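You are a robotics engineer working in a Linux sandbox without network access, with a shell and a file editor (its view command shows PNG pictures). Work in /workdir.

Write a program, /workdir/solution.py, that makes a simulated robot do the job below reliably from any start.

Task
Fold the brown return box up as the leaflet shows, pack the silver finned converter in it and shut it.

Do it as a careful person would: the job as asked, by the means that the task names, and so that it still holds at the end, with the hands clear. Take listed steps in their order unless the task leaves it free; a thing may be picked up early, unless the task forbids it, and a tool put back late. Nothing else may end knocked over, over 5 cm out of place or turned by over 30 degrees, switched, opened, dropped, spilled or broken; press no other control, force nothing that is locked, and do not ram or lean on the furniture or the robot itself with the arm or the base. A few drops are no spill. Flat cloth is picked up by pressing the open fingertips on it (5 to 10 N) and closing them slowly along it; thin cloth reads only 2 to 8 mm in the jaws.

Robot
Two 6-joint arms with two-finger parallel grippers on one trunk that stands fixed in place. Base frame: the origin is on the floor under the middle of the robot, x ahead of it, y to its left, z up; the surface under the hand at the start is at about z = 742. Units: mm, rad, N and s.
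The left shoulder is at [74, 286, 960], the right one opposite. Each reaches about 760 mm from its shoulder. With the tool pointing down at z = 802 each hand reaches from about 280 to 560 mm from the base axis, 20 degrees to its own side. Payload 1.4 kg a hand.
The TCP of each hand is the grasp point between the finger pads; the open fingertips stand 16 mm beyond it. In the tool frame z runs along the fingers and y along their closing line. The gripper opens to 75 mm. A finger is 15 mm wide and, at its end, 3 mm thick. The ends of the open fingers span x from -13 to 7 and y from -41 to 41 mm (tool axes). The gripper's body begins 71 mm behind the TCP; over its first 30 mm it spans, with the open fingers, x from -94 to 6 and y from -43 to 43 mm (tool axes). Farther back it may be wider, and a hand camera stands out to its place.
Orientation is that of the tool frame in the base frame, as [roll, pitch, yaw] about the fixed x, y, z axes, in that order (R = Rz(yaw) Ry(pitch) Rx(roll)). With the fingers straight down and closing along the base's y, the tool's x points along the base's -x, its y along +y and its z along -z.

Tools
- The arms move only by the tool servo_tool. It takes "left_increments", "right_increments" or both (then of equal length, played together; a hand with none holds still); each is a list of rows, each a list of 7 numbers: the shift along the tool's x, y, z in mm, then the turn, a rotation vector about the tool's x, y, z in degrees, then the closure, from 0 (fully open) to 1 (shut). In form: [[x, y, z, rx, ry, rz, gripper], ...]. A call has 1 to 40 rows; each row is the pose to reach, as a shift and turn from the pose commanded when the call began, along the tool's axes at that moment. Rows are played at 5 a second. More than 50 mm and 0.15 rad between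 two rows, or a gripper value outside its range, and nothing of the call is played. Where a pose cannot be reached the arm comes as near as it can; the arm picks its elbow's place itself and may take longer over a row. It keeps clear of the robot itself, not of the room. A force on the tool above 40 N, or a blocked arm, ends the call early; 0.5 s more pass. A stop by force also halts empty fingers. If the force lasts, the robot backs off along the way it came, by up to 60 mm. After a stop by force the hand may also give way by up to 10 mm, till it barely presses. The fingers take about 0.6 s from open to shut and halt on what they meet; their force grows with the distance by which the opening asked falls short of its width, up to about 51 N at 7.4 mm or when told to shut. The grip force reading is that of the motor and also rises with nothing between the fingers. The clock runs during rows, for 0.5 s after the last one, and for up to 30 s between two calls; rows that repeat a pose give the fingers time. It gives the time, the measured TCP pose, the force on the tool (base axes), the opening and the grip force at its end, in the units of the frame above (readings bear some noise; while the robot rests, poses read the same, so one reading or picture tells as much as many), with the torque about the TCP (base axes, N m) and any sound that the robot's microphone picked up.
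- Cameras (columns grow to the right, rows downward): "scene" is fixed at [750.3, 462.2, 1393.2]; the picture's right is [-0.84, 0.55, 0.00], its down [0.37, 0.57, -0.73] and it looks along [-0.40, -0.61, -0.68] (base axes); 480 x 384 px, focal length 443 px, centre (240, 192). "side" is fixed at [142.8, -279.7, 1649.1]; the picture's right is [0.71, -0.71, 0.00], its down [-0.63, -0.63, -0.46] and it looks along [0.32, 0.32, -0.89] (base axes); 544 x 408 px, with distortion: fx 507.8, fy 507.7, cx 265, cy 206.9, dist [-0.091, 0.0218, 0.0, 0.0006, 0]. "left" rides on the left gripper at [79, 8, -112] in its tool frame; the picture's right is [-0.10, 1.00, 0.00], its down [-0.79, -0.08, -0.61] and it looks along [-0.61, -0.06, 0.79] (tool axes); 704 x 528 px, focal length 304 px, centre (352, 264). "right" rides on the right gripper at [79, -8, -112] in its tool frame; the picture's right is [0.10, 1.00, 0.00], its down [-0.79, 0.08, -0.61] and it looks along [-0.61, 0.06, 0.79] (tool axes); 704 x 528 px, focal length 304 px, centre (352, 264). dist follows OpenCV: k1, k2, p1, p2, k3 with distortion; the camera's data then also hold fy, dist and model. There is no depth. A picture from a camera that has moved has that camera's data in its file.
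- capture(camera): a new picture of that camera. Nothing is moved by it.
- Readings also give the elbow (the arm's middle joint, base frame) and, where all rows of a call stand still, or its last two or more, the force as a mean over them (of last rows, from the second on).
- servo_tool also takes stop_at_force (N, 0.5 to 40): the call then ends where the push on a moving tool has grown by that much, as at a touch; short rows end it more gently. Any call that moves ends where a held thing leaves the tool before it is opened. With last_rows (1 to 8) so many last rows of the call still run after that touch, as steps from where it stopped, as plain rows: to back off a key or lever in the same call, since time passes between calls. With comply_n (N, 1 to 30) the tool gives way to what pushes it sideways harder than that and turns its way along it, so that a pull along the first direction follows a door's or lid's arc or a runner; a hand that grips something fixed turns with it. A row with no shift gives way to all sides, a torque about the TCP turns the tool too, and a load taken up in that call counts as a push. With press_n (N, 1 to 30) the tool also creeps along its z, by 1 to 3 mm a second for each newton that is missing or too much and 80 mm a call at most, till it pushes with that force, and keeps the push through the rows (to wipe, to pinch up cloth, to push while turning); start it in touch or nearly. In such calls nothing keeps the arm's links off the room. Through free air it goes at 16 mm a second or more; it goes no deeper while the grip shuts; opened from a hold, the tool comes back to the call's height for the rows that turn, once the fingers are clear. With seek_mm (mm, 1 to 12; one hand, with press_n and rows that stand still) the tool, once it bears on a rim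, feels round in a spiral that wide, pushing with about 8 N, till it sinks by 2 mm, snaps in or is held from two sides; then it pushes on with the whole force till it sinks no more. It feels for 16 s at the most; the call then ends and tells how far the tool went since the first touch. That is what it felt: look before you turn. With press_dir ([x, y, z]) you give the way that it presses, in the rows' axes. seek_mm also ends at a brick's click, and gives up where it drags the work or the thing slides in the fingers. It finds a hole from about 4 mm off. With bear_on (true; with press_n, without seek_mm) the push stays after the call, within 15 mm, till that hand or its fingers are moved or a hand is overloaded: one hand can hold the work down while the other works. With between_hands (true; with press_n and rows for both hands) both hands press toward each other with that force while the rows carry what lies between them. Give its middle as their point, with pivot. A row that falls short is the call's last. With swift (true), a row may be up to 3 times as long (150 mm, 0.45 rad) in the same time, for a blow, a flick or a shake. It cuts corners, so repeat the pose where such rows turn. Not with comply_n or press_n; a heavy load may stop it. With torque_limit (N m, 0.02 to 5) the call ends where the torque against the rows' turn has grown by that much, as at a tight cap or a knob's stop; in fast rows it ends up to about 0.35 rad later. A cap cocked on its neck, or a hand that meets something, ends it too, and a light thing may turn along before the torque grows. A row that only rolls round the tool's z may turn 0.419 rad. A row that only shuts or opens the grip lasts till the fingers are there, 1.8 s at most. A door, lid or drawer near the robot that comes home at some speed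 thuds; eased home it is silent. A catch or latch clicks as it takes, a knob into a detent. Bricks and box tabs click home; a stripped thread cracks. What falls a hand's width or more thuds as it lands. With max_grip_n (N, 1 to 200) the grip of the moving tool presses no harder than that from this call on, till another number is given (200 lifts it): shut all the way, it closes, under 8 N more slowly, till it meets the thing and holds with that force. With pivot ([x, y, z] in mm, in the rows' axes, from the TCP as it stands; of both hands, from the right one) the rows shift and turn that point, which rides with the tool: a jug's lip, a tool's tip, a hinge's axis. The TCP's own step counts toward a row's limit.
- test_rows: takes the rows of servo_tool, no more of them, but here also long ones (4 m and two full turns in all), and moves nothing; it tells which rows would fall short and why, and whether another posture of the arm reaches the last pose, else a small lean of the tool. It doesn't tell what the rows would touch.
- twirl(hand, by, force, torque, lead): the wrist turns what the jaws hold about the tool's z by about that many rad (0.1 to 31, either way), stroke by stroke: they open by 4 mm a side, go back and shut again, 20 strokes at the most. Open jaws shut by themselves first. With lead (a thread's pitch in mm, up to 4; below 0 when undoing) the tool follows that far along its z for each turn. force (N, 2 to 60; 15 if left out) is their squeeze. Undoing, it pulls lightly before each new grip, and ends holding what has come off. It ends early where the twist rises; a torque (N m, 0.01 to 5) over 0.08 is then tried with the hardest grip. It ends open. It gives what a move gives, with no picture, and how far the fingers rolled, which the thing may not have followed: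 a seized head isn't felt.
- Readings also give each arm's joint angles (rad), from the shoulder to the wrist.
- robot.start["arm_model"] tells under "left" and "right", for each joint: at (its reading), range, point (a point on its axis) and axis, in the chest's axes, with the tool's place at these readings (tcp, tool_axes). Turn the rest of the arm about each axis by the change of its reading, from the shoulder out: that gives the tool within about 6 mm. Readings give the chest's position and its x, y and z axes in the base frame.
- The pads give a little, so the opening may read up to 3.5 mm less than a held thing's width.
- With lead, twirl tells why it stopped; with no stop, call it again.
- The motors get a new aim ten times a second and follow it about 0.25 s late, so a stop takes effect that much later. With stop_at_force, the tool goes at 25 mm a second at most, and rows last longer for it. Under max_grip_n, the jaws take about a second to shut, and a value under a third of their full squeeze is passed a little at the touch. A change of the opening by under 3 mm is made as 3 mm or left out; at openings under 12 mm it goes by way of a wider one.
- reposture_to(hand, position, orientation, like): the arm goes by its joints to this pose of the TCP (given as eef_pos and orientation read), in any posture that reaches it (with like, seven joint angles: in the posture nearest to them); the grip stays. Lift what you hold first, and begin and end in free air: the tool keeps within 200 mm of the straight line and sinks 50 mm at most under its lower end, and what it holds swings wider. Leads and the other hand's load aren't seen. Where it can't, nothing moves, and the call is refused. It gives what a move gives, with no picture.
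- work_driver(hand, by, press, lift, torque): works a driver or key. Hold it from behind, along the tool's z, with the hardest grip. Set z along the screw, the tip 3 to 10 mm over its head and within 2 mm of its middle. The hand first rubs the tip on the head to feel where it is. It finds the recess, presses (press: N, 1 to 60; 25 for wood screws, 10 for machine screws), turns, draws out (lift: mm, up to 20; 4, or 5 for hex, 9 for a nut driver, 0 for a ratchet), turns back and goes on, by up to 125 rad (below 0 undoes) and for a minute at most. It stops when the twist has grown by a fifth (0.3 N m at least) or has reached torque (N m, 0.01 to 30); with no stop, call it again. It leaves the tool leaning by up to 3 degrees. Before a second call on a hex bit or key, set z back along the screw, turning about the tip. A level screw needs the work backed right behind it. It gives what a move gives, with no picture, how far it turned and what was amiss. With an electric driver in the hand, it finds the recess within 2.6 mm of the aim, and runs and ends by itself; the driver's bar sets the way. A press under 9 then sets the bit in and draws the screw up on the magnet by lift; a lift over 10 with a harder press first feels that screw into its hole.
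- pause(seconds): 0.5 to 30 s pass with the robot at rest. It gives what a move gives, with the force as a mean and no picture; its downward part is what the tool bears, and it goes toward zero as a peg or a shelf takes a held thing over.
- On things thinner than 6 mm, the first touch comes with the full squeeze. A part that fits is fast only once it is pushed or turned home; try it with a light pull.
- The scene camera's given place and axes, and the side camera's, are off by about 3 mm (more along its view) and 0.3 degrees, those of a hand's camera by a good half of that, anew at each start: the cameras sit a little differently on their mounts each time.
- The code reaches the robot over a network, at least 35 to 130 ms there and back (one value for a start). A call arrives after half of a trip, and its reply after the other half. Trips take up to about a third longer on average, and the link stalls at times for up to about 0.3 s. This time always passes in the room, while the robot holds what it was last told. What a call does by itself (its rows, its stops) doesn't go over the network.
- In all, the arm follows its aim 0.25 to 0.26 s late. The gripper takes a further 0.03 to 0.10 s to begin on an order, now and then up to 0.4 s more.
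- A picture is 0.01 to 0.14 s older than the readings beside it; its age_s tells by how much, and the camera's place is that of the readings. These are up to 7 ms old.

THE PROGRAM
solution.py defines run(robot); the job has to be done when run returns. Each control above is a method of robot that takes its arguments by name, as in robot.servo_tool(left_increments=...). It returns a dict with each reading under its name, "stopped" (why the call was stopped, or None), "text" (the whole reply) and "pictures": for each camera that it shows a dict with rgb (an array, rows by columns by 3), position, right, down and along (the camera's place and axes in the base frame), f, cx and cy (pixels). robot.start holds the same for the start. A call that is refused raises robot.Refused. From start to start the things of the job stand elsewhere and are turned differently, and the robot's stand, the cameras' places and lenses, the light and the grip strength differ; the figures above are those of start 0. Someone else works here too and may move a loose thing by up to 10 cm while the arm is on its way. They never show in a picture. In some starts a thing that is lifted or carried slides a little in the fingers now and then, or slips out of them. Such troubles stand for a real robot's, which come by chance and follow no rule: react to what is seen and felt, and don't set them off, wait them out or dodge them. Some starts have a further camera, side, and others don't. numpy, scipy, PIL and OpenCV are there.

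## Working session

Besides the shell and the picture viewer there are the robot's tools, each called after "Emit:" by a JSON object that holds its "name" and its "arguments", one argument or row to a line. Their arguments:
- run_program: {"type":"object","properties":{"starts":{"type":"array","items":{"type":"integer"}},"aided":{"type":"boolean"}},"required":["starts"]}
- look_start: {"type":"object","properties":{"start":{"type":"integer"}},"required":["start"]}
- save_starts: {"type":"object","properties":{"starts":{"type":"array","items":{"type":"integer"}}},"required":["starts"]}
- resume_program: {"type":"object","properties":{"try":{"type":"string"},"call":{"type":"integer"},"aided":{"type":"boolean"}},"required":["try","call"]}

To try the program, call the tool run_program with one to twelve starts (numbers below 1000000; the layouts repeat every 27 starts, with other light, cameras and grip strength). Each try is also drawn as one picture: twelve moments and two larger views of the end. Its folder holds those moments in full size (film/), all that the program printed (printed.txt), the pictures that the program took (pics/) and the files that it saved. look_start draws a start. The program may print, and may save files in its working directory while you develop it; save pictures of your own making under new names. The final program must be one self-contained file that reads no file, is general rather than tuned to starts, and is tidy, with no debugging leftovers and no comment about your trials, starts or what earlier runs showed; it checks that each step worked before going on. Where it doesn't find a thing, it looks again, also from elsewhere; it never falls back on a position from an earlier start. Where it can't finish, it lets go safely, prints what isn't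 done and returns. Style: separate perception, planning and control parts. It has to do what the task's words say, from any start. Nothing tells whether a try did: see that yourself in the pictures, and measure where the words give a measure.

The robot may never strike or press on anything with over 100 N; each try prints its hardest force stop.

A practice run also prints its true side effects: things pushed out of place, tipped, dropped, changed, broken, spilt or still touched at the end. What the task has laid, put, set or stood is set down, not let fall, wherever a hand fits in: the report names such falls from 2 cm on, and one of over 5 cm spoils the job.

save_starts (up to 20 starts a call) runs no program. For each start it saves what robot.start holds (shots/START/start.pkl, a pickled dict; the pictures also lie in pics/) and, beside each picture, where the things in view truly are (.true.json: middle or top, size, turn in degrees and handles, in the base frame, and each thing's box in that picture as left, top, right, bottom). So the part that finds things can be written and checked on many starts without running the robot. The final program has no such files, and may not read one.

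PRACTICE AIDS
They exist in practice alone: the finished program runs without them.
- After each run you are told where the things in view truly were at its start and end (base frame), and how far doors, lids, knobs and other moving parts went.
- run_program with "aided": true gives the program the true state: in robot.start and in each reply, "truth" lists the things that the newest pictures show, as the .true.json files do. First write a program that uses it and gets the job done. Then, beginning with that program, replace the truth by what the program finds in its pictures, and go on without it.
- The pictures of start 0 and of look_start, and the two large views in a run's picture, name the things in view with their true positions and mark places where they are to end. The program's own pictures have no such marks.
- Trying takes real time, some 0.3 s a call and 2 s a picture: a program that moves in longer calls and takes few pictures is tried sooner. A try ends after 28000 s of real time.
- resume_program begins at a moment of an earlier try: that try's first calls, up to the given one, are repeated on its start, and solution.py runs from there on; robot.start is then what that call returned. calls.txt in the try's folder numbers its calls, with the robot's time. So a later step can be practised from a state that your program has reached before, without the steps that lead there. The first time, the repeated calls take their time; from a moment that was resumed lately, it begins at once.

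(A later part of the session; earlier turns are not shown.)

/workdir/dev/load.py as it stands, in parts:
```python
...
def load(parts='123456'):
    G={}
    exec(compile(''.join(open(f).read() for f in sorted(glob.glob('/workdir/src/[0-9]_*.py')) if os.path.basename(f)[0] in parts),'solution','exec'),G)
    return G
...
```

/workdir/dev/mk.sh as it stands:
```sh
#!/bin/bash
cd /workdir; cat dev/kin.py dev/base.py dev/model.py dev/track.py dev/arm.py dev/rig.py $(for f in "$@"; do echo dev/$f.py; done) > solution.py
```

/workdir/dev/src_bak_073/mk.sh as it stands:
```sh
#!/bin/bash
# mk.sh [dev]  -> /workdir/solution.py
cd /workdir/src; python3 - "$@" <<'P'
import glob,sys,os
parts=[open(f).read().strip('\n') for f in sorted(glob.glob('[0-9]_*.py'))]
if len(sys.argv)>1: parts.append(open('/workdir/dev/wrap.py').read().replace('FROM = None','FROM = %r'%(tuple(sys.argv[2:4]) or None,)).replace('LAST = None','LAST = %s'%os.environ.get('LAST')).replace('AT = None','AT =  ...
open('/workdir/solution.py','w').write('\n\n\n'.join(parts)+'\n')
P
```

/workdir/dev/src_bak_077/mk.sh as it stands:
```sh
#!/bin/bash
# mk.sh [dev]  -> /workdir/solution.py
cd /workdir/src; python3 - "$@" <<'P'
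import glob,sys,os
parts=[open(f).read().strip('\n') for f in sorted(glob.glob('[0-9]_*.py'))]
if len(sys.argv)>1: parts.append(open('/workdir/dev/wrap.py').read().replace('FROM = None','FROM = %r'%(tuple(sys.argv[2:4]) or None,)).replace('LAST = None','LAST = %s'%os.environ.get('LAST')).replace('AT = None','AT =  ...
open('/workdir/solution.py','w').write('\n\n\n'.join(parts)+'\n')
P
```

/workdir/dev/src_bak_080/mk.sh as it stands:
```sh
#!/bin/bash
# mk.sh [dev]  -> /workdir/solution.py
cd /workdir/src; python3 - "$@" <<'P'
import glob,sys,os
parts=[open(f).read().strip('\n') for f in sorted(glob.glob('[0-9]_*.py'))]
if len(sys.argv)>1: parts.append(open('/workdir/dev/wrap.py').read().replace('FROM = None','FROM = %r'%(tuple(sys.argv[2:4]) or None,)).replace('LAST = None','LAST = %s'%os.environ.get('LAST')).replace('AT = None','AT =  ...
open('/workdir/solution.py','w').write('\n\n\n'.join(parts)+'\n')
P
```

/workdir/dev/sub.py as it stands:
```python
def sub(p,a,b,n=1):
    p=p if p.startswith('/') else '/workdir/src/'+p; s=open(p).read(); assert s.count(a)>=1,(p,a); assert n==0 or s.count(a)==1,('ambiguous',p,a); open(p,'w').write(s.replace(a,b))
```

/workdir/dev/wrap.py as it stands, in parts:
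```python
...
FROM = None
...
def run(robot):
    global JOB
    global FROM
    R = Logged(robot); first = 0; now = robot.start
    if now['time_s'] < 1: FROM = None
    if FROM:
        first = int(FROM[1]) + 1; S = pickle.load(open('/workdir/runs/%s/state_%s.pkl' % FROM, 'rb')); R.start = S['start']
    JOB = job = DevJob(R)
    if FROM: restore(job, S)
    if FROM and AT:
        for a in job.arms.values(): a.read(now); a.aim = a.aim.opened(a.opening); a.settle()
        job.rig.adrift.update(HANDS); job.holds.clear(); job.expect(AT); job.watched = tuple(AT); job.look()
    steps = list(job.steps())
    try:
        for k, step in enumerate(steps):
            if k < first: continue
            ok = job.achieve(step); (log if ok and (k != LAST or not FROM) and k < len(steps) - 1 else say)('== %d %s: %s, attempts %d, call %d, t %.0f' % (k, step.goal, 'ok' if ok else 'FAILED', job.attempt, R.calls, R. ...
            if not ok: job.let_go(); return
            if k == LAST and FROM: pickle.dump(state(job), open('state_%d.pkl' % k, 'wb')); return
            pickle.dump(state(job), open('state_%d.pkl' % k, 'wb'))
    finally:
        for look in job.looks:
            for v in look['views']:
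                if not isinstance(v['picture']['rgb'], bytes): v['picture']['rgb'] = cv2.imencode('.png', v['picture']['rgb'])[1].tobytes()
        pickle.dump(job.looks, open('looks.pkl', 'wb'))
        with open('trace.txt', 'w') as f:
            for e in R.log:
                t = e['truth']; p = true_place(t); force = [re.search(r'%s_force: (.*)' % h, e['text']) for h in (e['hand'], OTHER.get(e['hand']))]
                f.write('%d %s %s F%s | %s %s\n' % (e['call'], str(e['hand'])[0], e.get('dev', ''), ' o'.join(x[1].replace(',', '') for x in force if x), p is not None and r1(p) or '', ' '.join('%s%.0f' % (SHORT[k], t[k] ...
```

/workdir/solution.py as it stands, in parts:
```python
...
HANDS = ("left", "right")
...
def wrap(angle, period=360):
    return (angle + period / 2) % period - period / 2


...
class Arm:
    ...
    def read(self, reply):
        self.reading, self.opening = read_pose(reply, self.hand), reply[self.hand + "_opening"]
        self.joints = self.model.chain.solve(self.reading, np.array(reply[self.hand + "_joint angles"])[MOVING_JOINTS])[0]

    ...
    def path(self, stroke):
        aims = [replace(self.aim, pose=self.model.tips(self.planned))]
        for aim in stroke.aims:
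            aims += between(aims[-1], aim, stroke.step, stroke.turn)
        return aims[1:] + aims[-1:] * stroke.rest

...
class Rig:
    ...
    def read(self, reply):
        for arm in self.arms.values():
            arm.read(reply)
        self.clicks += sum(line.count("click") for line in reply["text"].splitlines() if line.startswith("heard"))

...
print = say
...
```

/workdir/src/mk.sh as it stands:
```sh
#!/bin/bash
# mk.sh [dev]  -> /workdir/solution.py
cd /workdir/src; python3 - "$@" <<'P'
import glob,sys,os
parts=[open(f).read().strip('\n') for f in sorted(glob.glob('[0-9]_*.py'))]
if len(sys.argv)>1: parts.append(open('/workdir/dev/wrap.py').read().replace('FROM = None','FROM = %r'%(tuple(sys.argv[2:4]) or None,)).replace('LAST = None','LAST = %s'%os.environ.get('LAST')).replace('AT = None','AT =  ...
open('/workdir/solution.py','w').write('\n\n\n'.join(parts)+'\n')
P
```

```bash
cd /workdir && python3 - <<'P'
import sys; sys.path.insert(0,'dev')
from sub import sub
sub('/workdir/dev/wrap.py',"S = pickle.load(open('/workdir/runs/%s/state_%s.pkl' % FROM, 'rb')); R.start = S['start']",
"import glob; S = min((pickle.load(open(f, 'rb')) for f in glob.glob('/workdir/runs/%s/state_%s.pkl' % FROM)), key=lambda S: sum(norm(S['arms'][h]['reading'][:3, 3] - now[h + '_eef_pos']) for h in HANDS)); R.start = S['start']")
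P
LAST=4 src/mk.sh dev '080_start*' 2; grep -n "^FROM\|^LAST" solution.py
```

```text
2141:FROM = ('080_start*', '2')
2142:LAST = 4
```

Emit:
{"name": "resume_program", "arguments": {
  "try": "080_start226",
  "call": 142,
  "aided": true
}}

```text
start 226: the program ran to its end; ended at 321 s after 36 calls; force stops 0; side effects: pk box is still touched; picture: runs/081_start226/film.png
truly, at the start (base frame, mm): brown return box middle [323.0, 94.0, 741.0], turned -99.0 degrees; silver finned converter middle [451.0, -69.0, 752.0], turned -3.0 degrees; brown return box inside top [324.0, 94.0, 743.0], turned -99.0 degrees; brown return box left side middle [339.0, 193.0, 741.0], turned to 0.0 degrees (shut 90.0, open 0.0); blue charger middle [354.0, -385.0, 795.0], turned -90.0 degrees; brown return box left back ear middle [406.0, 182.0, 741.0], turned to 0.0 degrees (shut 90.0, open 0.0); brown return box left front ear middle [271.0, 204.0, 741.0], turned to -0.0 degrees (shut 90.0, open 0.0); grey finger guard middle [229.0, -435.0, 746.0], turned -92.0 degrees; brown return box back wall middle [390.0, 83.0, 741.0], turned to 0.0 degrees (shut 90.0, open 0.0); brown return box front wall middle [255.0, 105.0, 741.0], turned to -0.0 degrees (shut 90.0, open 0.0); brown return box left lid wing middle [469.0, 161.0, 741.0], turned to 0.0 degrees (shut 90.0, open 0.0); brown return box wall top middle [233.0, 109.0, 741.0], turned to -0.0 degrees (shut 90.0, open 0.0); white dust filter middle [229.0, -335.0, 747.0], turned -87.0 degrees; new fan middle [345.0, -560.0, 754.0], turned -86.0 degrees; brown return box inner wall middle [212.0, 113.0, 741.0], turned to 0.0 degrees (shut 90.0, open 0.0); brown return box lid middle [452.0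, 72.0, 741.0], turned to 0.0 degrees (shut 90.0, open 0.0)
truly, at the end (base frame, mm): brown return box middle [365.0, 93.0, 741.0], turned -94.0 degrees; silver finned converter middle [532.0, -99.0, 752.0], turned 1.0 degrees; brown return box inside top [367.0, 92.0, 743.0], turned -94.0 degrees; brown return box left side middle [372.0, 180.0, 759.0], turned to 69.6 degrees (shut 90.0, open 0.0); brown return box left front ear middle [303.0, 186.0, 759.0], turned to -1.3 degrees (shut 90.0, open 0.0); brown return box left back ear middle [439.0, 176.0, 759.0], turned to -1.3 degrees (shut 90.0, open 0.0); brown return box front wall middle [297.0, 97.0, 742.0], turned to 0.1 degrees (shut 90.0, open 0.0); brown return box back wall middle [433.0, 88.0, 741.0], turned to 0.2 degrees (shut 90.0, open 0.0); brown return box wall top middle [275.0, 99.0, 742.0], turned to 0.0 degrees (shut 90.0, open 0.0); brown return box inner wall middle [253.0, 100.0, 742.0], turned to 0.0 degrees (shut 90.0, open 0.0); brown return box left lid wing middle [505.0, 173.0, 742.0], turned to 0.0 degrees (shut 90.0, open 0.0); brown return box lid middle [496.0, 83.0, 742.0], turned to -0.1 degrees (shut 90.0, open 0.0); brown return box right side middle [359.0, 5.0, 760.0], turned to 70.1 degrees (shut 90.0, open 0.0); brown return box right front ear middle [290.0, 9.0, 759.0], turned to -1.3 degrees (shut 90.0, open 0.0); brown return box right back ear middle [426.0, 0.0, 759.0], turned to -1.3 degrees (shut 90.0, open 0.0); brown return box lid flap middle [555.0, 79.0, 742.0], turned to 0.0 degrees (shut 90.0, open 0.0)
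truly, parts that move: brown return box left side turns from 90 (shut) to 0 (open) degrees: 0 at the start, 0 to 135.1 on the way, 69.6 at the end; brown return box left back ear turns from 90 (shut) to 0 (open) degrees: 0 at the start, -1.6 to 0.4 on the way, -1.3 at the end; brown return box left front ear turns from 90 (shut) to 0 (open) degrees: -0 at the start, -1.5 to -0 on the way, -1.3 at the end; brown return box back wall turns from 90 (shut) to 0 (open) degrees: 0 at the start, 0 to 0.2 on the way, 0.2 at the end; brown return box front wall turns from 90 (shut) to 0 (open) degrees: -0 at the start, -0 to 0.2 on the way, 0.1 at the end; brown return box left lid wing turns from 90 (shut) to 0 (open) degrees: 0 at the start, 0 to 0 on the way, 0 at the end; brown return box wall top turns from 90 (shut) to 0 (open) degrees: -0 at the start, -0 to -0 on the way, 0 at the end; brown return box inner wall turns from 90 (shut) to 0 (open) degrees: 0 at the start, 0 to 0 on the way, 0 at the end
== 4 fold up the right side: ok, attempts 1, call 178, t 321
```

Emit:
{"name": "resume_program", "arguments": {
  "try": "080_start242",
  "call": 164,
  "aided": true
}}

```text
start 242: the program ran to its end; ended at 379 s after 36 calls; force stops 0; side effects: pk box is still touched; picture: runs/082_start242/film.png
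truly, at the start (base frame, mm): brown return box middle [396.0, 201.0, 741.0], turned -121.0 degrees; silver finned converter middle [383.0, 12.0, 752.0], turned -143.0 degrees; brown return box inside top [397.0, 200.0, 743.0], turned -121.0 degrees; blue charger middle [354.0, -285.0, 795.0], turned -90.0 degrees; new fan middle [345.0, -460.0, 754.0], turned -86.0 degrees; grey finger guard middle [229.0, -335.0, 746.0], turned -92.0 degrees; brown return box inner wall middle [299.0, 260.0, 741.0], turned to 0.0 degrees (shut 90.0, open 0.0); brown return box wall top middle [318.0, 248.0, 741.0], turned to 0.0 degrees (shut 90.0, open 0.0); brown return box front wall middle [337.0, 237.0, 741.0], turned to -0.0 degrees (shut 90.0, open 0.0); white dust filter middle [229.0, -235.0, 747.0], turned -87.0 degrees; brown return box left front ear middle [389.0, 323.0, 741.0], turned to 0.0 degrees (shut 90.0, open 0.0); brown return box right front ear middle [284.0, 151.0, 741.0], turned to -0.0 degrees (shut 90.0, open 0.0); brown return box left side middle [448.0, 287.0, 741.0], turned to 0.0 degrees (shut 90.0, open 0.0); brown return box right side middle [343.0, 115.0, 741.0], turned to 0.0 degrees (shut 90.0, open 0.0); burnt fan middle [229.0, -130.0, 754.0], turned -96.0 degrees; black test lead middle [345.0, 523.0, 744.0]
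truly, at the end (base frame, mm): brown return box middle [372.0, 156.0, 741.0], turned -94.0 degrees; silver finned converter middle [540.0, 2.0, 752.0], turned -180.0 degrees; brown return box inside top [373.0, 156.0, 743.0], turned -94.0 degrees; brown return box left side middle [377.0, 244.0, 759.0], turned to 69.5 degrees (shut 90.0, open 0.0); brown return box left front ear middle [308.0, 249.0, 759.0], turned to -1.1 degrees (shut 90.0, open 0.0); brown return box left back ear middle [445.0, 240.0, 759.0], turned to -1.1 degrees (shut 90.0, open 0.0); brown return box front wall middle [304.0, 160.0, 742.0], turned to 0.1 degrees (shut 90.0, open 0.0); brown return box back wall middle [440.0, 151.0, 741.0], turned to 0.1 degrees (shut 90.0, open 0.0); brown return box wall top middle [281.0, 162.0, 742.0], turned to -0.0 degrees (shut 90.0, open 0.0); brown return box inner wall middle [259.0, 163.0, 742.0], turned to -0.0 degrees (shut 90.0, open 0.0); brown return box left lid wing middle [511.0, 237.0, 742.0], turned to 0.1 degrees (shut 90.0, open 0.0); brown return box lid middle [503.0, 147.0, 742.0], turned to -0.1 degrees (shut 90.0, open 0.0); brown return box right side middle [366.0, 68.0, 759.0], turned to 69.7 degrees (shut 90.0, open 0.0); brown return box right front ear middle [297.0, 72.0, 759.0], turned to -1.3 degrees (shut 90.0, open 0.0); brown return box right back ear middle [433.0, 63.0, 759.0], turned to -1.3 degrees (shut 90.0, open 0.0); tray middle [359.0, -110.0, 754.0], turned -90.0 degrees
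truly, parts that move: brown return box inner wall turns from 90 (shut) to 0 (open) degrees: 0 at the start, 0 to 0 on the way, -0 at the end; brown return box wall top turns from 90 (shut) to 0 (open) degrees: 0 at the start, 0 to 0 on the way, -0 at the end; brown return box front wall turns from 90 (shut) to 0 (open) degrees: -0 at the start, -0 to 0.2 on the way, 0.1 at the end; brown return box left front ear turns from 90 (shut) to 0 (open) degrees: 0 at the start, -1.1 to 0 on the way, -1.1 at the end; brown return box right front ear turns from 90 (shut) to 0 (open) degrees: -0 at the start, -1.9 to -0 on the way, -1.3 at the end; brown return box left side turns from 90 (shut) to 0 (open) degrees: 0 at the start, 0 to 134.7 on the way, 69.5 at the end; brown return box right side turns from 90 (shut) to 0 (open) degrees: 0 at the start, 0 to 135.3 on the way, 69.7 at the end; brown return box back wall turns from 90 (shut) to 0 (open) degrees: -0 at the start, -0 to 0.3 on the way, 0.1 at the end
== 4 fold up the right side: ok, attempts 1, call 200, t 378
```

```bash
cd /workdir; for d in $(ls -d runs/08[1-9]_* | tail -2); do echo $d; grep -E "^[0-9]+ [lr] aim \(0 -?(117|11[0-4]|130|57) " $d/trace.txt | cut -c1-130; done
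```

```text
runs/081_start226
148 l aim (0 130 70) is (-1 130 71) open 30.0 F[-5.1 1.7 0.2] o[-0.6 -5.8 21.0] | [365.0, 93.2, -4.2] 
151 l aim (0 117 0) is (-1 116 0) open 31.5 F[-0.1 18.1 3.7] o[-2.6 -6.6 22.2] | [365.0, 93.4, -4.2] 
152 l aim (0 112 25) is (-1 73 33) open 30.0 F[-5.0 1.7 -0.6] o[-1.0 -7.1 21.2] | [365.0, 93.2, -4.2] ls15
153 l aim (0 130 16) is (2 128 19) open 30.0 F[-0.2 -0.4 0.1] o[-0.7 -5.2 20.2] | [365.0, 93.4, -4.2] ls15
154 l aim (0 114 0) is (1 110 1) open 30.2 F[-0.8 1.7 1.9] o[-2.6 -5.5 20.5] | [365.0, 93.4, -4.2] ls16
155 l aim (0 57 19) is (0 61 21) open 30.0 F[-0.8 2.8 5.7] o[-1.1 -6.8 21.2] | [365.0, 93.6, -4.2] ls135
168 r aim (0 -130 70) is (0 -130 71) open 30.2 F[-0.8 -1.8 0.1] o[-0.9 6.0 21.1] | [365.0, 93.6, -4.2] ls70
172 r aim (0 -112 25) is (19 -52 48) open 30.2 F[4.0 2.6 -0.4] o[-1.3 6.3 22.4] | [365.2, 93.4, -3.9] ls70 rs25
173 r aim (0 -130 16) is (-1 -129 14) open 30.2 F[0.7 1.3 -0.4] o[-0.9 6.1 22.0] | [365.2, 93.4, -3.9] ls70 rs25
174 r aim (0 -114 0) is (3 -108 2) open 30.4 F[-1.7 -5.0 2.4] o[-2.0 5.7 21.7] | [365.2, 93.0, -3.8] ls70 rs24
175 r aim (0 -57 19) is (3 -64 20) open 30.4 F[-1.1 -4.2 4.8] o[-0.5 5.3 22.3] | [365.2, 92.8, -3.9] ls70 rs135
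runs/082_start242
174 l aim (0 112 25) is (1 107 29) open 30.7 F[2.9 7.4 0.3] o[-1.4 -8.2 22.4] | [371.2, 156.0, -3.8] ls48
176 l aim (0 113 0) is (-1 110 2) open 30.0 F[2.1 3.9 2.4] o[-1.3 -6.2 23.2] | [371.2, 156.2, -3.8] ls22
177 l aim (0 57 19) is (-1 67 19) open 30.0 F[0.4 4.4 3.4] o[-0.7 -6.3 22.8] | [371.8, 156.4, -3.9] ls135
190 r aim (0 -130 70) is (-1 -130 72) open 30.0 F[-1.6 -2.6 -0.5] o[1.1 6.2 19.5] | [372.0, 157.0, -3.5] ls70
193 r aim (0 -117 0) is (0 -118 0) open 31.4 F[-3.9 -19.4 4.1] o[1.4 7.7 20.6] | [372.0, 156.8, -3.5] ls70
194 r aim (0 -112 25) is (11 -52 51) open 30.0 F[-0.6 -0.3 -0.6] o[1.3 6.8 21.0] | [372.0, 157.0, -3.5] ls70 rs29
195 r aim (0 -130 16) is (-3 -130 13) open 30.0 F[3.5 2.0 -0.5] o[0.9 5.7 19.3] | [372.0, 156.8, -3.5] ls70 rs29
196 r aim (0 -114 0) is (0 -105 4) open 30.0 F[-2.0 -1.9 1.1] o[1.2 6.9 19.9] | [372.0, 156.4, -3.7] ls70 rs30
197 r aim (0 -57 19) is (0 -63 20) open 30.0 F[-2.3 -5.0 4.6] o[1.2 5.7 20.4] | [372.0, 156.0, -3.5] ls70 rs135
```

```bash
cd /workdir && cat runs/07[0348]_*/log.txt runs/080_*/log.txt | grep "^Trying\|^Drawing\|^Looking" | cut -c1-100 | sed -E 's/row [0-9]+/row N/' | sort | uniq -c | sort -rn; grep -l "held thing" runs/07[0348]_*/log.txt runs/080_*/log.txt | wc -l; for d in runs/07[0348]_* runs/080_*; do [ -f $d/log.txt ] && awk -v d=$d '/^== /{k=$2} /STOP.*held/{printf "%d ", k+1}' $d/log.txt; done | tr ' ' '\n' | sort -n | uniq -c
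```

```text
      6 Trying to put the converter out of the way: the converter has moved.
      6 Trying to fold up the right side: stopped in row N (right hand): the arm was blocked (hand on somet
      5 Looking again: the box is not to be seen.
      4 Trying to roll the inner wall in and lock its tabs: the inner wall does not pass the ears.
      4 Trying to raise the back wall: the left hand was kept from its path.
      4 Trying to find the blank and calibrate the arms on it: the blank shows in too few pictures.
      4 Trying to draw the box within reach: the box is not to be seen.
      3 Trying to put the converter out of the way: what the fingers held slipped out.
      3 Trying to fold the left wing: the fingers missed the card.
      3 Trying to fold in the right back ear: a panel is out of reach.
      3 Drawing back the right hand: stopped in row N (right hand): the force on the tool passed its limit a
      2 Trying to prop the right side on its back ear: a panel is out of reach.
      2 Trying to pack the converter: the fingers missed the converter.
      2 Trying to fold up the right side: stopped in row N (right hand): the arm was blocked (hand on someth
      1 Trying to shut the lid: stopped in row N (left hand): the force on the tool passed its limit at 45 
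      1 Trying to shut the lid: stopped in row N (left hand): the force on the tool passed its limit at 43 
      1 Trying to shut the lid: stopped in row N (left hand): the arm was blocked; the commanded pose is now
      1 Trying to shut the lid: stopped in row N (left hand): the arm was blocked; the commanded pose is no
      1 Trying to roll the inner wall in and lock its tabs: what the fingers held slipped out.
      1 Trying to roll the inner wall in and its tabs into their slots: the box is not to be seen.
      1 Trying to roll the inner wall in and its tabs into their slots: stopped in row N (right hand): the f
      1 Trying to put the converter out of the way: the fingers missed the converter.
      1 Trying to fold up the left side: stopped in row N (left hand): the force on the tool passed its lim
22
      3 1
     21 12
      1 22
```

```bash
cd /workdir && src/mk.sh && python3 - <<'P'
import ast,collections,re
src=open('/workdir/solution.py').read(); t=ast.parse(src)
names=collections.Counter(n.id for n in ast.walk(t) if isinstance(n,ast.Name) and isinstance(n.ctx,ast.Load))+collections.Counter(n.attr for n in ast.walk(t) if isinstance(n,ast.Attribute) and isinstance(n.ctx,ast.Load))
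defs=[n.name for n in ast.walk(t) if isinstance(n,(ast.FunctionDef,ast.ClassDef))]+[x.id for n in t.body if isinstance(n,ast.Assign) for y in n.targets for x in ast.walk(y) if isinstance(x,ast.Name)]+[a.asname or a.name for n in t.body if isinstance(n,(ast.Import,ast.ImportFrom)) for a in n.names]+[n.attr for n in ast.walk(t) if isinstance(n,ast.Attribute) and isinstance(n.ctx,ast.Store)]
print('unused',sorted({d for d in defs if not names[d]}))
for f in ast.walk(t):
    if isinstance(f,ast.FunctionDef):
        loads={n.id for n in ast.walk(f) if isinstance(n,ast.Name) and isinstance(n.ctx,ast.Load)}
        st={n.id for n in ast.walk(f) if isinstance(n,ast.Name) and isinstance(n.ctx,ast.Store)}|{a.arg for a in f.args.args}
        u=st-loads-{'_','self'}
        if u: print(f.name,u)
L=[len(l) for l in src.splitlines()]; print(len(L),max(L),sum(l>120 for l in L),sum(l>140 for l in L))
print([n.name for n in t.body if isinstance(n,(ast.FunctionDef,ast.ClassDef)) and not ast.get_docstring(n)])
P
```

```text
unused []
hold_between_ears {'hand'}
hold_on_front_wall {'hand'}
2136 151 60 8
['pose', 'shift', 'rodrigues', 'rx', 'ry', 'rz', 'cos_sin', 'wrap', 'rotation_vector', 'nearest_rotation', 'apply', 'place_of', 'read_pose', 'camera_pose', 'camera_mount', 'flipped', 'mirrored', 'at_height', 'inside', 'blur', 'sample', 'find_strip', 'between', 'choose_sites', 'clear_of_shelf', 'press_strokes', 'lift_stroke', 'hold_on_lid', 'hold_between_ears', 'hold_on_front_wall', 'ear_pinch', 'wing_pinch', 'inner_wall_frame', 'Job', 'run']
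```

```bash
cd /workdir; ls; wc -l src/*.py; cat src/mk.sh; cat src/1_head.py src/6_job.py
```

```text
dev
pics
runs
shots
solution.py
src
start0
v
   126 src/1_head.py
   281 src/2_models.py
   366 src/3_perception.py
   253 src/4_control.py
   606 src/5_planning.py
   502 src/6_job.py
  2134 total
#!/bin/bash
# mk.sh [dev]  -> /workdir/solution.py
cd /workdir/src; python3 - "$@" <<'P'
import glob,sys,os
parts=[open(f).read().strip('\n') for f in sorted(glob.glob('[0-9]_*.py'))]
if len(sys.argv)>1: parts.append(open('/workdir/dev/wrap.py').read().replace('FROM = None','FROM = %r'%(tuple(sys.argv[2:4]) or None,)).replace('LAST = None','LAST = %s'%os.environ.get('LAST')).replace('AT = None','AT = %s'%os.environ.get('AT')))
open('/workdir/solution.py','w').write('\n\n\n'.join(parts)+'\n')
P
"""Fold the brown return box, pack the silver finned converter in it and shut it.

The parts of this file, in their order:
  geometry    poses and rotations
  models      the arms' kinematics and the shape of the box
  perception  finding the box, the free strip and the converter in the hand cameras' pictures
  control     moving the soft arms to true poses, with forces fed forward
  planning    where the work is done, and the aims that the fingers go through
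  the job     the steps, each checked before the next one begins

Lengths are in mm and forces in N. Angles are in degrees, except those of the joints.
"""
import re
from dataclasses import dataclass, field, replace
from functools import cached_property, lru_cache, partial
from itertools import combinations, product

import cv2
import numpy as np
from numpy.linalg import inv, norm
from scipy.ndimage import map_coordinates
from scipy.spatial import cKDTree
from scipy.spatial.transform import Rotation

TABLE = 740.0
HANDS = ("left", "right")
SIDE_OF = {"left": 1, "right": -1}
OTHER = {"left": "right", "right": "left"}
WIDE_OPEN = 75.0
DEG = np.pi / 180


class Trouble(Exception):
    """Something went wrong that a new look and a new attempt may put right."""


# ------------------------------------------------------------------------------------- geometry

def pose(rotation, position=(0, 0, 0)):
    T = np.eye(4)
    T[:3, :3], T[:3, 3] = rotation, position
    return T


def shift(position):
    return pose(np.eye(3), position)


def rodrigues(axis, radians):
    x, y, z = axis
    K = np.array([[0, -z, y], [z, 0, -x], [-y, x, 0]])
    return np.eye(3) + np.sin(radians) * K + (1 - np.cos(radians)) * K @ K


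def rx(angle):
    return rodrigues((1, 0, 0), angle * DEG)


def ry(angle):
    return rodrigues((0, 1, 0), angle * DEG)


def rz(angle):
    return rodrigues((0, 0, 1), angle * DEG)


def cos_sin(angle):
    return np.cos(angle * DEG), np.sin(angle * DEG)


def wrap(angle, period=360):
    return (angle + period / 2) % period - period / 2


def rotation_vector(R):
    w = np.array([R[2, 1] - R[1, 2], R[0, 2] - R[2, 0], R[1, 0] - R[0, 1]]) / 2
    sin, cos = norm(w), (np.trace(R) - 1) / 2
    if cos < -0.9:
        return Rotation.from_matrix(R).as_rotvec()
    return w if sin < 1e-9 else w / sin * np.arctan2(sin, cos)


def nearest_rotation(M):
    U, _, V = np.linalg.svd(M)
    return U @ V


def twist(x):
    """The pose of a shift x[:3] and a rotation vector x[3:]."""
    return pose(Rotation.from_rotvec(x[3:]).as_matrix(), x[:3])


def apply(T, points):
    return np.asarray(points, float) @ T[:3, :3].T + T[:3, 3]


def pose_gap(A, B):
    """The shift and the rotation vector that take B to A, in base axes."""
    return np.r_[A[:3, 3] - B[:3, 3], rotation_vector(A[:3, :3] @ B[:3, :3].T)]


def on_table(place):
    """The frame of something that lies on the table at a place (x, y, yaw)."""
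    return pose(rz(place[2]), (place[0], place[1], TABLE))


def place_of(T):
    return np.array([T[0, 3], T[1, 3], np.arctan2(T[1, 0], T[0, 0]) / DEG])


def near(a, b, distance, angle):
    """Whether two places are within that distance and angle of each other."""
    return norm(np.subtract(a[:2], b[:2])) < distance and abs(wrap(a[2] - b[2])) < angle


def gauss_newton(residuals, x, sigma, noise, rounds=4):
    """Robust least squares with a prior of zero mean and spread sigma; gives x and its information matrix."""
    for _ in range(rounds):
        r = residuals(x)
        J = np.array([(residuals(x + 1e-3 * step) - r) / 1e-3 for step in np.diag(sigma)]).T
        weight = 1 / (noise ** 2 + r ** 2)
        H = J.T @ (J * weight[:, None]) + np.eye(len(x))
        x = x - sigma * np.linalg.solve(H, J.T @ (weight * r) + x / sigma)
    return x, H / np.outer(sigma, sigma)


# -------------------------------------------------------------------------------------- the job

PROPPED = ("left side", "right side", "left back ear", "right back ear")
LOCKED = {"front wall": 89, "wall top": 81, "inner wall": 98, "left side": 88, "right side": 88, "left front ear": 90, "right front ear": 90}
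DOUBLED_WALL = 10.5
WINGS = ("right wing", "left wing")
LOOKOUTS = ((165, 165), (110, 200), (210, 190))


@dataclass(frozen=True)
class Step:
    """A goal, the test that it is reached, the action that gets there, and the panels that may move meanwhile.

    `fixes` are the angles that the box's make settles once the goal is reached."""

    goal: str
    reached: object
    action: object
    panels: tuple = ()
    attempts: int = 4
    fixes: dict = field(default_factory=dict)


class Job:
    def __init__(self, robot):
        self.rig = Rig(robot)
        self.arms = self.rig.arms
        self.models = {hand: arm.model for hand, arm in self.arms.items()}
        self.box = Box(WORK_CENTRE)
        self.strip = self.sites = self.converter = None
        self.holds = {}
        self.watched = ()
        self.attempt = 0
        self.creased = set()
        self.packed = False

    def steps(self):
        def folded(name, least):
            return lambda: self.box.angles[name] * np.sign(least) >= abs(least)

        def creased(name):
            return lambda: name in self.creased and self.box.angles[name] > 80

        def box_at(site, distance=12, angle=6):
            return lambda: near(self.box.place, getattr(self.sites, site), distance, angle)

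        yield Step("find the blank and calibrate the arms on it", lambda: self.sites is not None, self.calibrate)
        yield Step("put the converter out of the way", self.converter_parked, self.park_converter, attempts=9)
        yield Step("lay the blank straight", box_at("sides"), lambda: self.drag(self.sites.sides), attempts=7)
        for hand in HANDS:
            name = f"{hand} side"
            yield Step(f"fold up the {name}", folded(name, 52), partial(self.fold_side, hand), (name,), 6)
        for hand in HANDS[::-1]:
            side, front, back = (f"{hand} {part}" for part in ("side", "front ear", "back ear"))
            yield Step(f"fold in the {front}", folded(front, 72), partial(self.fold_ear, front, 160, 80), (side, front))
            yield Step(f"prop the {side} on its back ear", folded(back, -38), partial(self.fold_ear, back, -130, 88), (side, back))
        yield Step("turn the box crosswise", box_at("front"), self.turn_box, PROPPED, 6)
        yield Step("lift the front wall", folded("front wall", 17), self.lift_front, FRONT + PROPPED)
        yield Step("crease the front wall's top", lambda: sum(self.box.angles[name] for name in FRONT) > 65, self.bend_front, FRONT + PROPPED)
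        yield Step("roll the inner wall in and its tabs into their slots", folded("front wall", 76), self.lock_front, FRONT + PROPPED, 5, LOCKED)
        yield Step("press the tabs till they click", lambda: self.rig.clicks > 0, self.press_front_wall)
        yield Step("draw the box within reach", box_at("back", 16, 8), lambda: self.move_box_by_clamp(self.sites.back))
        for hand in HANDS:
            name = f"{hand} back ear"
            yield Step(f"fold in the {name}", folded(name, 45), partial(self.fold_in_back_ear, name), (name,))
            yield Step(f"crease the {name}", creased(name), partial(self.crease_back_ear, name), (name,))
        yield Step("raise the back wall", folded("back wall", 26), self.raise_back_wall, ("back wall", "lid"))
        for name in WINGS:
            yield Step(f"fold the {name}", folded(name, 66), partial(self.fold_wing, name), ("back wall", name))
        for name in WINGS:
            yield Step(f"crease the {name}", creased(name), partial(self.crease_wing, name), ("back wall", name))
        yield Step("set the box down for packing", box_at("packing", 16, 8), lambda: self.move_box_by_clamp(self.sites.packing))
        yield Step("fold the flap", folded("flap", 56), self.fold_flap, ("back wall", "lid", "flap"))
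        yield Step("pack the converter", lambda: self.packed, self.pack, ("back wall",), attempts=7)
        yield Step("shut the lid", lambda: self.box.angles["back wall"] > 78 < self.box.angles["lid"], self.shut, ("back wall", "lid"))

    def achieve(self, step):
        """Work at a step until a look at the box shows that it is done."""
        self.watched = step.panels
        for self.attempt in range(step.attempts):
            if step.reached():
                break
            try:
                step.action()
                self.look()
            except Trouble as trouble:
                print(f"Trying to {step.goal}: {trouble}.")
                self.start_afresh()
        if not step.reached():
            return False
        self.expect(step.fixes)
        return True

    def start_afresh(self):
        self.let_go()
        try:
            if self.sites is not None:
                self.look()
        except Trouble as trouble:
            print(f"Looking again: {trouble}.")

    def let_go(self):
        """Both hands let go of what they hold and draw clear of the box."""
        for hand in sorted(HANDS, key=lambda hand: hand in self.holds):
            for _ in range(3):
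                try:
                    self.release(hand)
                    break
                except Trouble as trouble:
                    print(f"Drawing back the {hand} hand: {trouble}.")

    # Looking

    def free_hands(self):
        """The hands that hold nothing; the one that reaches farther across comes first."""
        return sorted(set(HANDS) - set(self.holds), key=lambda hand: SIDE_OF[hand] * (self.arms[hand].aim.point[1] - self.box.place[1]))

    def views_from(self, place, out, height, opening=0):
        """Views by the free hands alone: an arm under load bends, which puts its camera off."""
        hands = self.free_hands()
        for hand in hands:
            self.rig.hop(hand, perch(hand, place, out, height, opening))
        return [self.rig.view(hand) for hand in hands]

    def look(self):
        """Find the box anew, from other places too if need be."""
        for lookout in LOOKOUTS:
            views = self.views_from(self.box.place, *lookout)
            box = find_box(views, self.box, self.watched)
            if box is not None:
                self.box = box
                return views
        raise Trouble("the box is not to be seen")

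    def check_box_in_place(self):
        before = self.box.place
        self.look()
        if not near(before, self.box.place, 12, 7):
            raise Trouble("the box has moved")

    def find_blank(self):
        for offset in (0, -70, 70):
            views = self.views_from(WORK_CENTRE + (0, offset, 0), 130, 200, WIDE_OPEN)
            for view in views:
                box = search_box([view], Box(WORK_CENTRE), 200, 180)
                if blank_in_camera(view, box) is not None:
                    return box
        raise Trouble("the blank is not to be seen")

    def calibrate(self):
        """Both cameras view the flat blank from many postures, which tells where the hands truly are."""
        self.box = self.find_blank()
        views = self.views_from(self.box.place, *LOOKOUTS[0], WIDE_OPEN)
        for hand in HANDS:
            self.rig.hop(OTHER[hand], aside(OTHER[hand], self.box.place))
            for aim in calibration_aims(self.models[hand], hand, self.box):
                self.rig.hop(hand, aim)
                views.append(self.rig.view(hand))
            self.rig.hop(hand, perch(hand, self.box.place))
        views += self.views_from(self.box.place, *LOOKOUTS[0], WIDE_OPEN)
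        poses = [blank_in_camera(view, search_box([view], self.box, 60, 18)) for view in views]
        sightings = [(view, *found) for view, found in zip(views, poses) if found is not None]
        if min(sum(view.hand == hand for view, _, _ in sightings) for hand in HANDS) < 12:
            raise Trouble("the blank shows in too few pictures")
        errors, place, misses = calibrate(self.models, sightings, self.box.place)
        if np.percentile(misses, 90) > 12:
            raise Trouble("the blank has moved")
        for hand, arm in self.arms.items():
            tips = tips_in_camera(arm.model, [view for view in views if view.hand == hand])
            arm.recalibrate(errors[hand], tips)
        for view in views:
            view.camera = self.models[view.hand].camera(view.joints)
        self.box = Box(place)
        self.strip = find_strip(views, self.box)
        self.sites = choose_sites(self.strip)

    def locate_converter(self):
        """Look for the converter where it was seen last, then all over the strip."""
        self.let_go()
        spots = [(self.strip.front + x, self.strip.right + y) for x, y in ((130, 110), (250, 130), (60, 190), (250, 280), (130, 300))]
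        for x, y in ([] if self.converter is None else [self.converter[:2] + (0, 60)]) + spots:
            self.converter = find_converter(self.views_from((x, y), 110, 190), self.strip, np.array([x + 40, y - 30]), 250)
            if self.converter is not None:
                return
        raise Trouble("the converter is not to be seen")

    # Holding and working

    def release(self, hand):
        """The hand lets go, draws back along its fingers and rises."""
        arm = self.arms[hand]
        aim = arm.aim.eased()
        if aim.point[2] < TABLE + 100:
            loose = aim.opened(0 if arm.opening < 1.2 else max(aim.opening, 24 if arm.opening < 7.5 else 45))
            away = loose.raised(6).drawn_back(45)
            self.rig.run(hand, Stroke([arm.aim.eased(0.5), aim], 10, 0), Stroke([loose], rest=2, grip=FULL_GRIP),
                         Stroke([loose.raised(6), away, away.raised(max(TABLE + 105 - away.point[2], 0))], 15, 0))
        self.holds.pop(hand, None)

    def hold(self, hand, plan):
        """Hold the box down at the planned spot, unless the hand does so already."""
        if self.holds.get(hand) is plan:
            return
        self.let_go()
        self.holds[hand] = plan
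        self.rig.hop(OTHER[hand], perch(OTHER[hand], self.box.place))
        self.rig.hop(hand, plan(self.box, hand).raised(67))
        self.check_box_in_place()
        self.rig.run(hand, *press_strokes(plan(self.box, hand)))
        self.check_box_in_place()

    def clamp(self):
        """The right hand takes the box by its doubled front wall, unless it has it already."""
        if self.holds.get("right") is on_front_wall:
            return
        self.let_go()
        self.look()
        self.holds["right"] = on_front_wall
        self.perform("right", [Stroke([on_front_wall(self.box, z, 36) for z in (85, 52)]), Stroke([on_front_wall(self.box, 14, 36)], 10),
                               Stroke([on_front_wall(self.box, 14, 0)], rest=6, grip=30)])
        if not 5 < self.arms["right"].opening < 14:
            raise Trouble("the fingers missed the front wall")
        self.check_box_in_place()

    def perform(self, hand, strokes):
        self.rig.hop(hand, strokes[0].aims[0])
        self.rig.run(hand, *strokes)

    def pinch(self, hand, pinch):
        self.perform(hand, pinch.take)
        if not 0.8 < self.arms[hand].opening < 5:
            raise Trouble("the fingers missed the card")
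        self.rig.run(hand, *pinch.turn, *pinch.let_go)

    def squeeze(self, name, strokes):
        """The left hand squeezes a crease flat, which two layers of card between its fingers confirm."""
        self.perform("left", strokes[:-1])
        if 4 < self.arms["left"].opening < 9.5:
            self.creased.add(name)
            self.expect({name: 94})
        self.rig.run("left", strokes[-1])

    def expect(self, angles):
        self.box = self.box.folded(angles)

    def move_box_by_clamp(self, site):
        self.clamp()
        if not near(self.box.place, site, 12, 6):
            grasp = inv(self.box.frame) @ self.arms["right"].aim.pose
            start, end = (Aim(frame @ grasp, 0) for frame in (self.box.frame, on_table(site)))
            self.rig.run("right", Stroke([start.raised(4), end.raised(4), end.pushing((0, 0, -10))], 10, 2, 0.06))
            self.box = self.box.at(site)
            self.look()

    def perform_alone(self, hand, strokes):
        self.rig.hop(OTHER[hand], aside(OTHER[hand], self.box.place))
        self.perform(hand, strokes)

    def sight_converter(self, plan):
        """The carry for the converter as it is seen from right above it, or None if no grip reaches it."""
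        for _ in range(3):
            carry, before = plan(self.converter), self.converter
            if carry is None:
                return None
            self.rig.hop(OTHER[carry.hand], aside(OTHER[carry.hand], self.box.place))
            self.rig.hop(carry.hand, carry.take.opened(WIDE_OPEN).raised(67))
            self.converter = find_converter([self.rig.view(carry.hand)], self.strip, before, 130)
            if self.converter is None:
                raise Trouble("the converter is gone")
            if norm(self.converter[:2] - before[:2]) < 25 and abs(wrap(self.converter[2] - before[2], 180)) < 15:
                return plan(self.converter)
        raise Trouble("the converter does not lie still")

    def move_converter(self, plan):
        """Carry the converter as planned or, where no grip reaches it, slide it to where one may."""
        carry = self.sight_converter(plan)
        if carry is None:
            self.perform_alone(*converter_slide_strokes(self.models, self.converter))
        else:
            self.carry_converter(carry)

    def carry_converter(self, carry):
        hand, arm = carry.hand, self.arms[carry.hand]
        self.perform_alone(hand, [Stroke([carry.take.opened(WIDE_OPEN).raised(height) for height in (67, 35)], within=3, tries=2)])
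        self.rig.run(hand, Stroke([carry.take.opened(WIDE_OPEN).moved(arm.bias * (1, 1, 0))], 12), Stroke([carry.take], rest=5, grip=FULL_GRIP))
        if not 44 < arm.opening < 55:
            self.open_and_rise(hand, WIDE_OPEN)
            raise Trouble("the fingers missed the converter")
        try:
            self.rig.play(hand, arm.path(Stroke(carry.way, 12)))
            self.rig.run(hand, Stroke(carry.way[-1:], within=2))
            self.rig.play(hand, arm.path(Stroke([carry.put.moved(arm.bias * (1, 1, 0))], 6, 2)))
            self.converter = np.r_[carry.put.point[:2], wrap(place_of(carry.put.pose)[2], 180)]
        except Trouble:
            if arm.opening > 40:
                self.rig.play(hand, arm.path(Stroke([arm.aim.moved((0, 0, carry.put.point[2] - arm.aim.point[2]))], 6)))
            raise
        finally:
            self.open_and_rise(hand, 57)

    def open_and_rise(self, hand, opening):
        loose = self.arms[hand].aim.eased().opened(opening)
        self.rig.run(hand, Stroke([loose], rest=3), Stroke([loose.raised(70)], 10, 0))

    # The steps' actions

    def converter_parked(self):
        return self.converter is not None and near(self.converter, self.sites.parking, 28, 14)

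    def park_converter(self):
        if covers(self.box, self.sites.parking, 45):
            return self.drag(self.box.place + (0, 70, 0))
        self.locate_converter()
        if not self.converter_parked():
            self.move_converter(partial(plan_parking, self.models, self.strip, self.sites.parking))
            self.locate_converter()

    def drag(self, goal):
        route = drag_route(self.strip, self.box, goal)
        self.perform_alone(*drag_strokes(self.models, route))
        self.box = self.box.at(route[-1])

    def fold_side(self, hand):
        self.hold(OTHER[hand], hold_on_base)
        self.perform(hand, side_strokes(self.box, hand, (18, 15, 20)[self.attempt % 3]))
        self.expect({f"{hand} side": 69})

    def fold_ear(self, name, goal, wall_angle):
        hand = name.split()[0]
        self.hold(OTHER[hand], hold_on_lid)
        pinch = ear_pinch(self.models[hand], self.box, name, goal, wall_angle)
        self.pinch(hand, pinch)
        self.expect({name: spring_back(pinch.angle)})
        if goal < 0:
            self.expect({f"{hand} side": 80})

    def turn_box(self):
        self.let_go()
        self.look()
        hand, pinch, end = carry_by_side(self.models, self.box, self.sites.front)
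        self.rig.hop(OTHER[hand], aside(OTHER[hand], self.box.place))
        self.pinch(hand, pinch)
        self.box = end

    def lift_front(self):
        self.hold("left", hold_between_ears)
        self.perform("right", front_lift_strokes(self.box, 12 + 2 * self.attempt))
        self.expect({"front wall": 36, "wall top": 2})

    def bend_front(self):
        self.hold("left", hold_between_ears)
        self.perform("right", front_bend_strokes(self.box))
        self.expect({"front wall": 53, "wall top": 33, "inner wall": 8})

    def lock_front(self):
        self.hold("left", hold_between_ears)
        if self.box.angles["wall top"] + self.box.angles["inner wall"] > 88:
            self.perform("right", front_unbend_strokes(self.box))
            self.expect({"front wall": 25, "wall top": 30, "inner wall": 40})
            self.bend_front()
            self.look()
        self.rig.clicks = 0
        self.roll_inner_wall()
        self.press_tabs()
        if self.rig.clicks:
            self.expect(LOCKED)
        else:
            self.holds["left"] = hold_between_ears
            self.perform("left", press_strokes(hold_between_ears(self.box, "left")))
        self.release("right")

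    def roll_inner_wall(self):
        """The right hand brings the inner wall's tabs over their slots, and keeps them there."""
        right = self.arms["right"]
        self.perform("right", front_roll_strokes(self.box))
        if right.tips()[2, 3] > TABLE + 27:
            self.expect({"front wall": 53, "wall top": 50})
            raise Trouble("the inner wall does not pass the ears")
        self.expect({"front wall": 53, "wall top": 50, "inner wall": 55})
        self.rig.run("right", *front_squeeze_strokes(self.box))
        for _ in range(2):
            if right.opening > DOUBLED_WALL:
                self.rig.run("right", *regrip_strokes(self.box))
        if not 6 < right.opening < 15:
            raise Trouble("the doubled wall is not between the fingers")
        self.rig.run("right", Stroke([Aim(right.tips(), 0).pushing((0, 0, -3))], grip=12))

    def bear_on_wall_top(self):
        """The left hand stops holding the box, which then goes with the right one, and presses on the doubled wall."""
        left, right = self.arms["left"], self.arms["right"]
        offset = self.box.place - (*right.tips()[:2, 3], 0)
        self.holds.clear()
        self.rig.run("left", lift_stroke(left.aim))
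        for _ in range(3):
            self.box = self.box.at(offset + (*right.tips()[:2, 3], 0))
            self.perform("left", wall_top_strokes(self.box))
            if left.tips()[2, 3] > TABLE + 33:
                return
            self.rig.run("left", *off_wall_top_strokes(self.box, Aim(left.tips(), 0)))
            offset[:2] -= 3 * self.box.frame[:2, 0]

    def press_tabs(self):
        """The left hand presses harder each time, till the tabs click."""
        self.bear_on_wall_top()
        bearing = self.arms["left"].aim
        for grip, share in ((12, 1), (22, 1.35), (16, 1.7)):
            slide, let_be = tab_strokes(self.box, grip)
            self.rig.run("left", Stroke([bearing.eased(share)]))
            for strokes in (slide, let_be):
                if not self.rig.clicks:
                    self.rig.run("right", *strokes)
            self.rig.run("left", Stroke([bearing.eased(0.4)]))
            if self.rig.clicks:
                break
            self.rig.run("right", *regrip_strokes(self.box))
        self.leave_wall_top(bearing.eased(0.4))

    def leave_wall_top(self, bearing):
        """The right hand holds the box down while the left comes off it. A finger that sticks in the card is worked loose."""
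        right = self.arms["right"]
        self.rig.run("right", Stroke([Aim(right.tips(), 0)], rest=3, grip=35), Stroke([Aim(right.tips(), 0).pushing((0, 0, -14))]))
        for twist_angle in (20, -20, 30):
            self.rig.run("left", *off_wall_top_strokes(self.box, bearing))
            if norm(right.shortfall(right.aim)) < 22:
                return
            twisted = replace(bearing, pose=bearing.pose @ pose(rz(twist_angle)), opening=16)
            self.rig.run("left", Stroke([bearing.raised(10), twisted.raised(10), bearing.raised(10)], 8))

    def press_front_wall(self):
        self.let_go()
        self.hold("right", hold_on_front_wall)

    def fold_in_back_ear(self, name):
        self.hold("right", hold_on_front_wall)
        pinch = ear_pinch(self.models["left"], self.box, name, 150, 88, 9)
        self.pinch("left", pinch)
        self.expect({name: spring_back(pinch.angle)})

    def crease_back_ear(self, name):
        self.hold("right", hold_on_front_wall)
        self.squeeze(name, ear_squeeze_strokes(self.box, name))

    def raise_back_wall(self):
        self.move_box_by_clamp(self.sites.back)
        level = self.arms["right"].aim.eased()
        reach, swing = lid_raise_strokes(self.box)
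        self.rig.run("right", Stroke([pitched(self.box, level, 10)], 5, 1, 0.04))
        try:
            self.perform("left", reach)
        finally:
            self.rig.run("right", Stroke([level.pushing((0, 0, -8))], 5, 1, 0.04))
        self.rig.run("left", *swing)
        self.expect({"back wall": 43})

    def fold_wing(self, name):
        self.move_box_by_clamp(self.sites.left_wing if name == "left wing" else self.sites.right_wing)
        pinch = wing_pinch(self.models["left"], self.box, name)
        self.pinch("left", pinch)
        self.expect({name: spring_back(pinch.angle)})

    def crease_wing(self, name):
        self.move_box_by_clamp(self.sites.creasing)
        self.rig.run("right", Stroke([self.arms["right"].aim.pushing((0, 0, -20))], 5))
        self.squeeze(name, wing_squeeze_strokes(self.box, name))

    def fold_flap(self):
        self.hold("right", hold_on_front_wall)
        pinch = flap_pinch(self.models["left"], self.box)
        self.pinch("left", pinch)
        self.expect({"flap": spring_back(pinch.angle), "back wall": 22})

    def converter_in_box(self):
        place = find_converter(self.look(), self.strip, self.box.place, 40, TABLE + CARD)
        return place is not None and abs(wrap(place[2] - self.box.place[2] - 90, 180)) < 25

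    def pack(self):
        self.let_go()
        if self.attempt == 0 or not self.converter_in_box():
            self.locate_converter()
            self.look()
            turning, inside = apply(self.box.frame, [(-115, 0, 0), (1.7, 0, 0)])
            self.move_converter(lambda start: plan_carry(self.models, start, turning, (*inside[:2], self.box.place[2] + 90), CARD, 48))
        self.packed = self.converter_in_box()

    def shut(self):
        self.hold("right", hold_on_front_wall)
        self.perform("left", lid_over_strokes(self.box))
        self.holds.clear()
        for hand, stroke in tuck_strokes(self.box):
            self.rig.run(hand, stroke)
        self.expect({"back wall": 88, "lid": 93, "flap": 90})


def run(robot):
    job = Job(robot)
    steps = list(job.steps())
    for index, step in enumerate(steps):
        if not job.achieve(step):
            job.let_go()
            print("Not done:", "; ".join(left.goal for left in steps[index:]) + ".")
            return
    print("The box is folded, packed and shut.")
```

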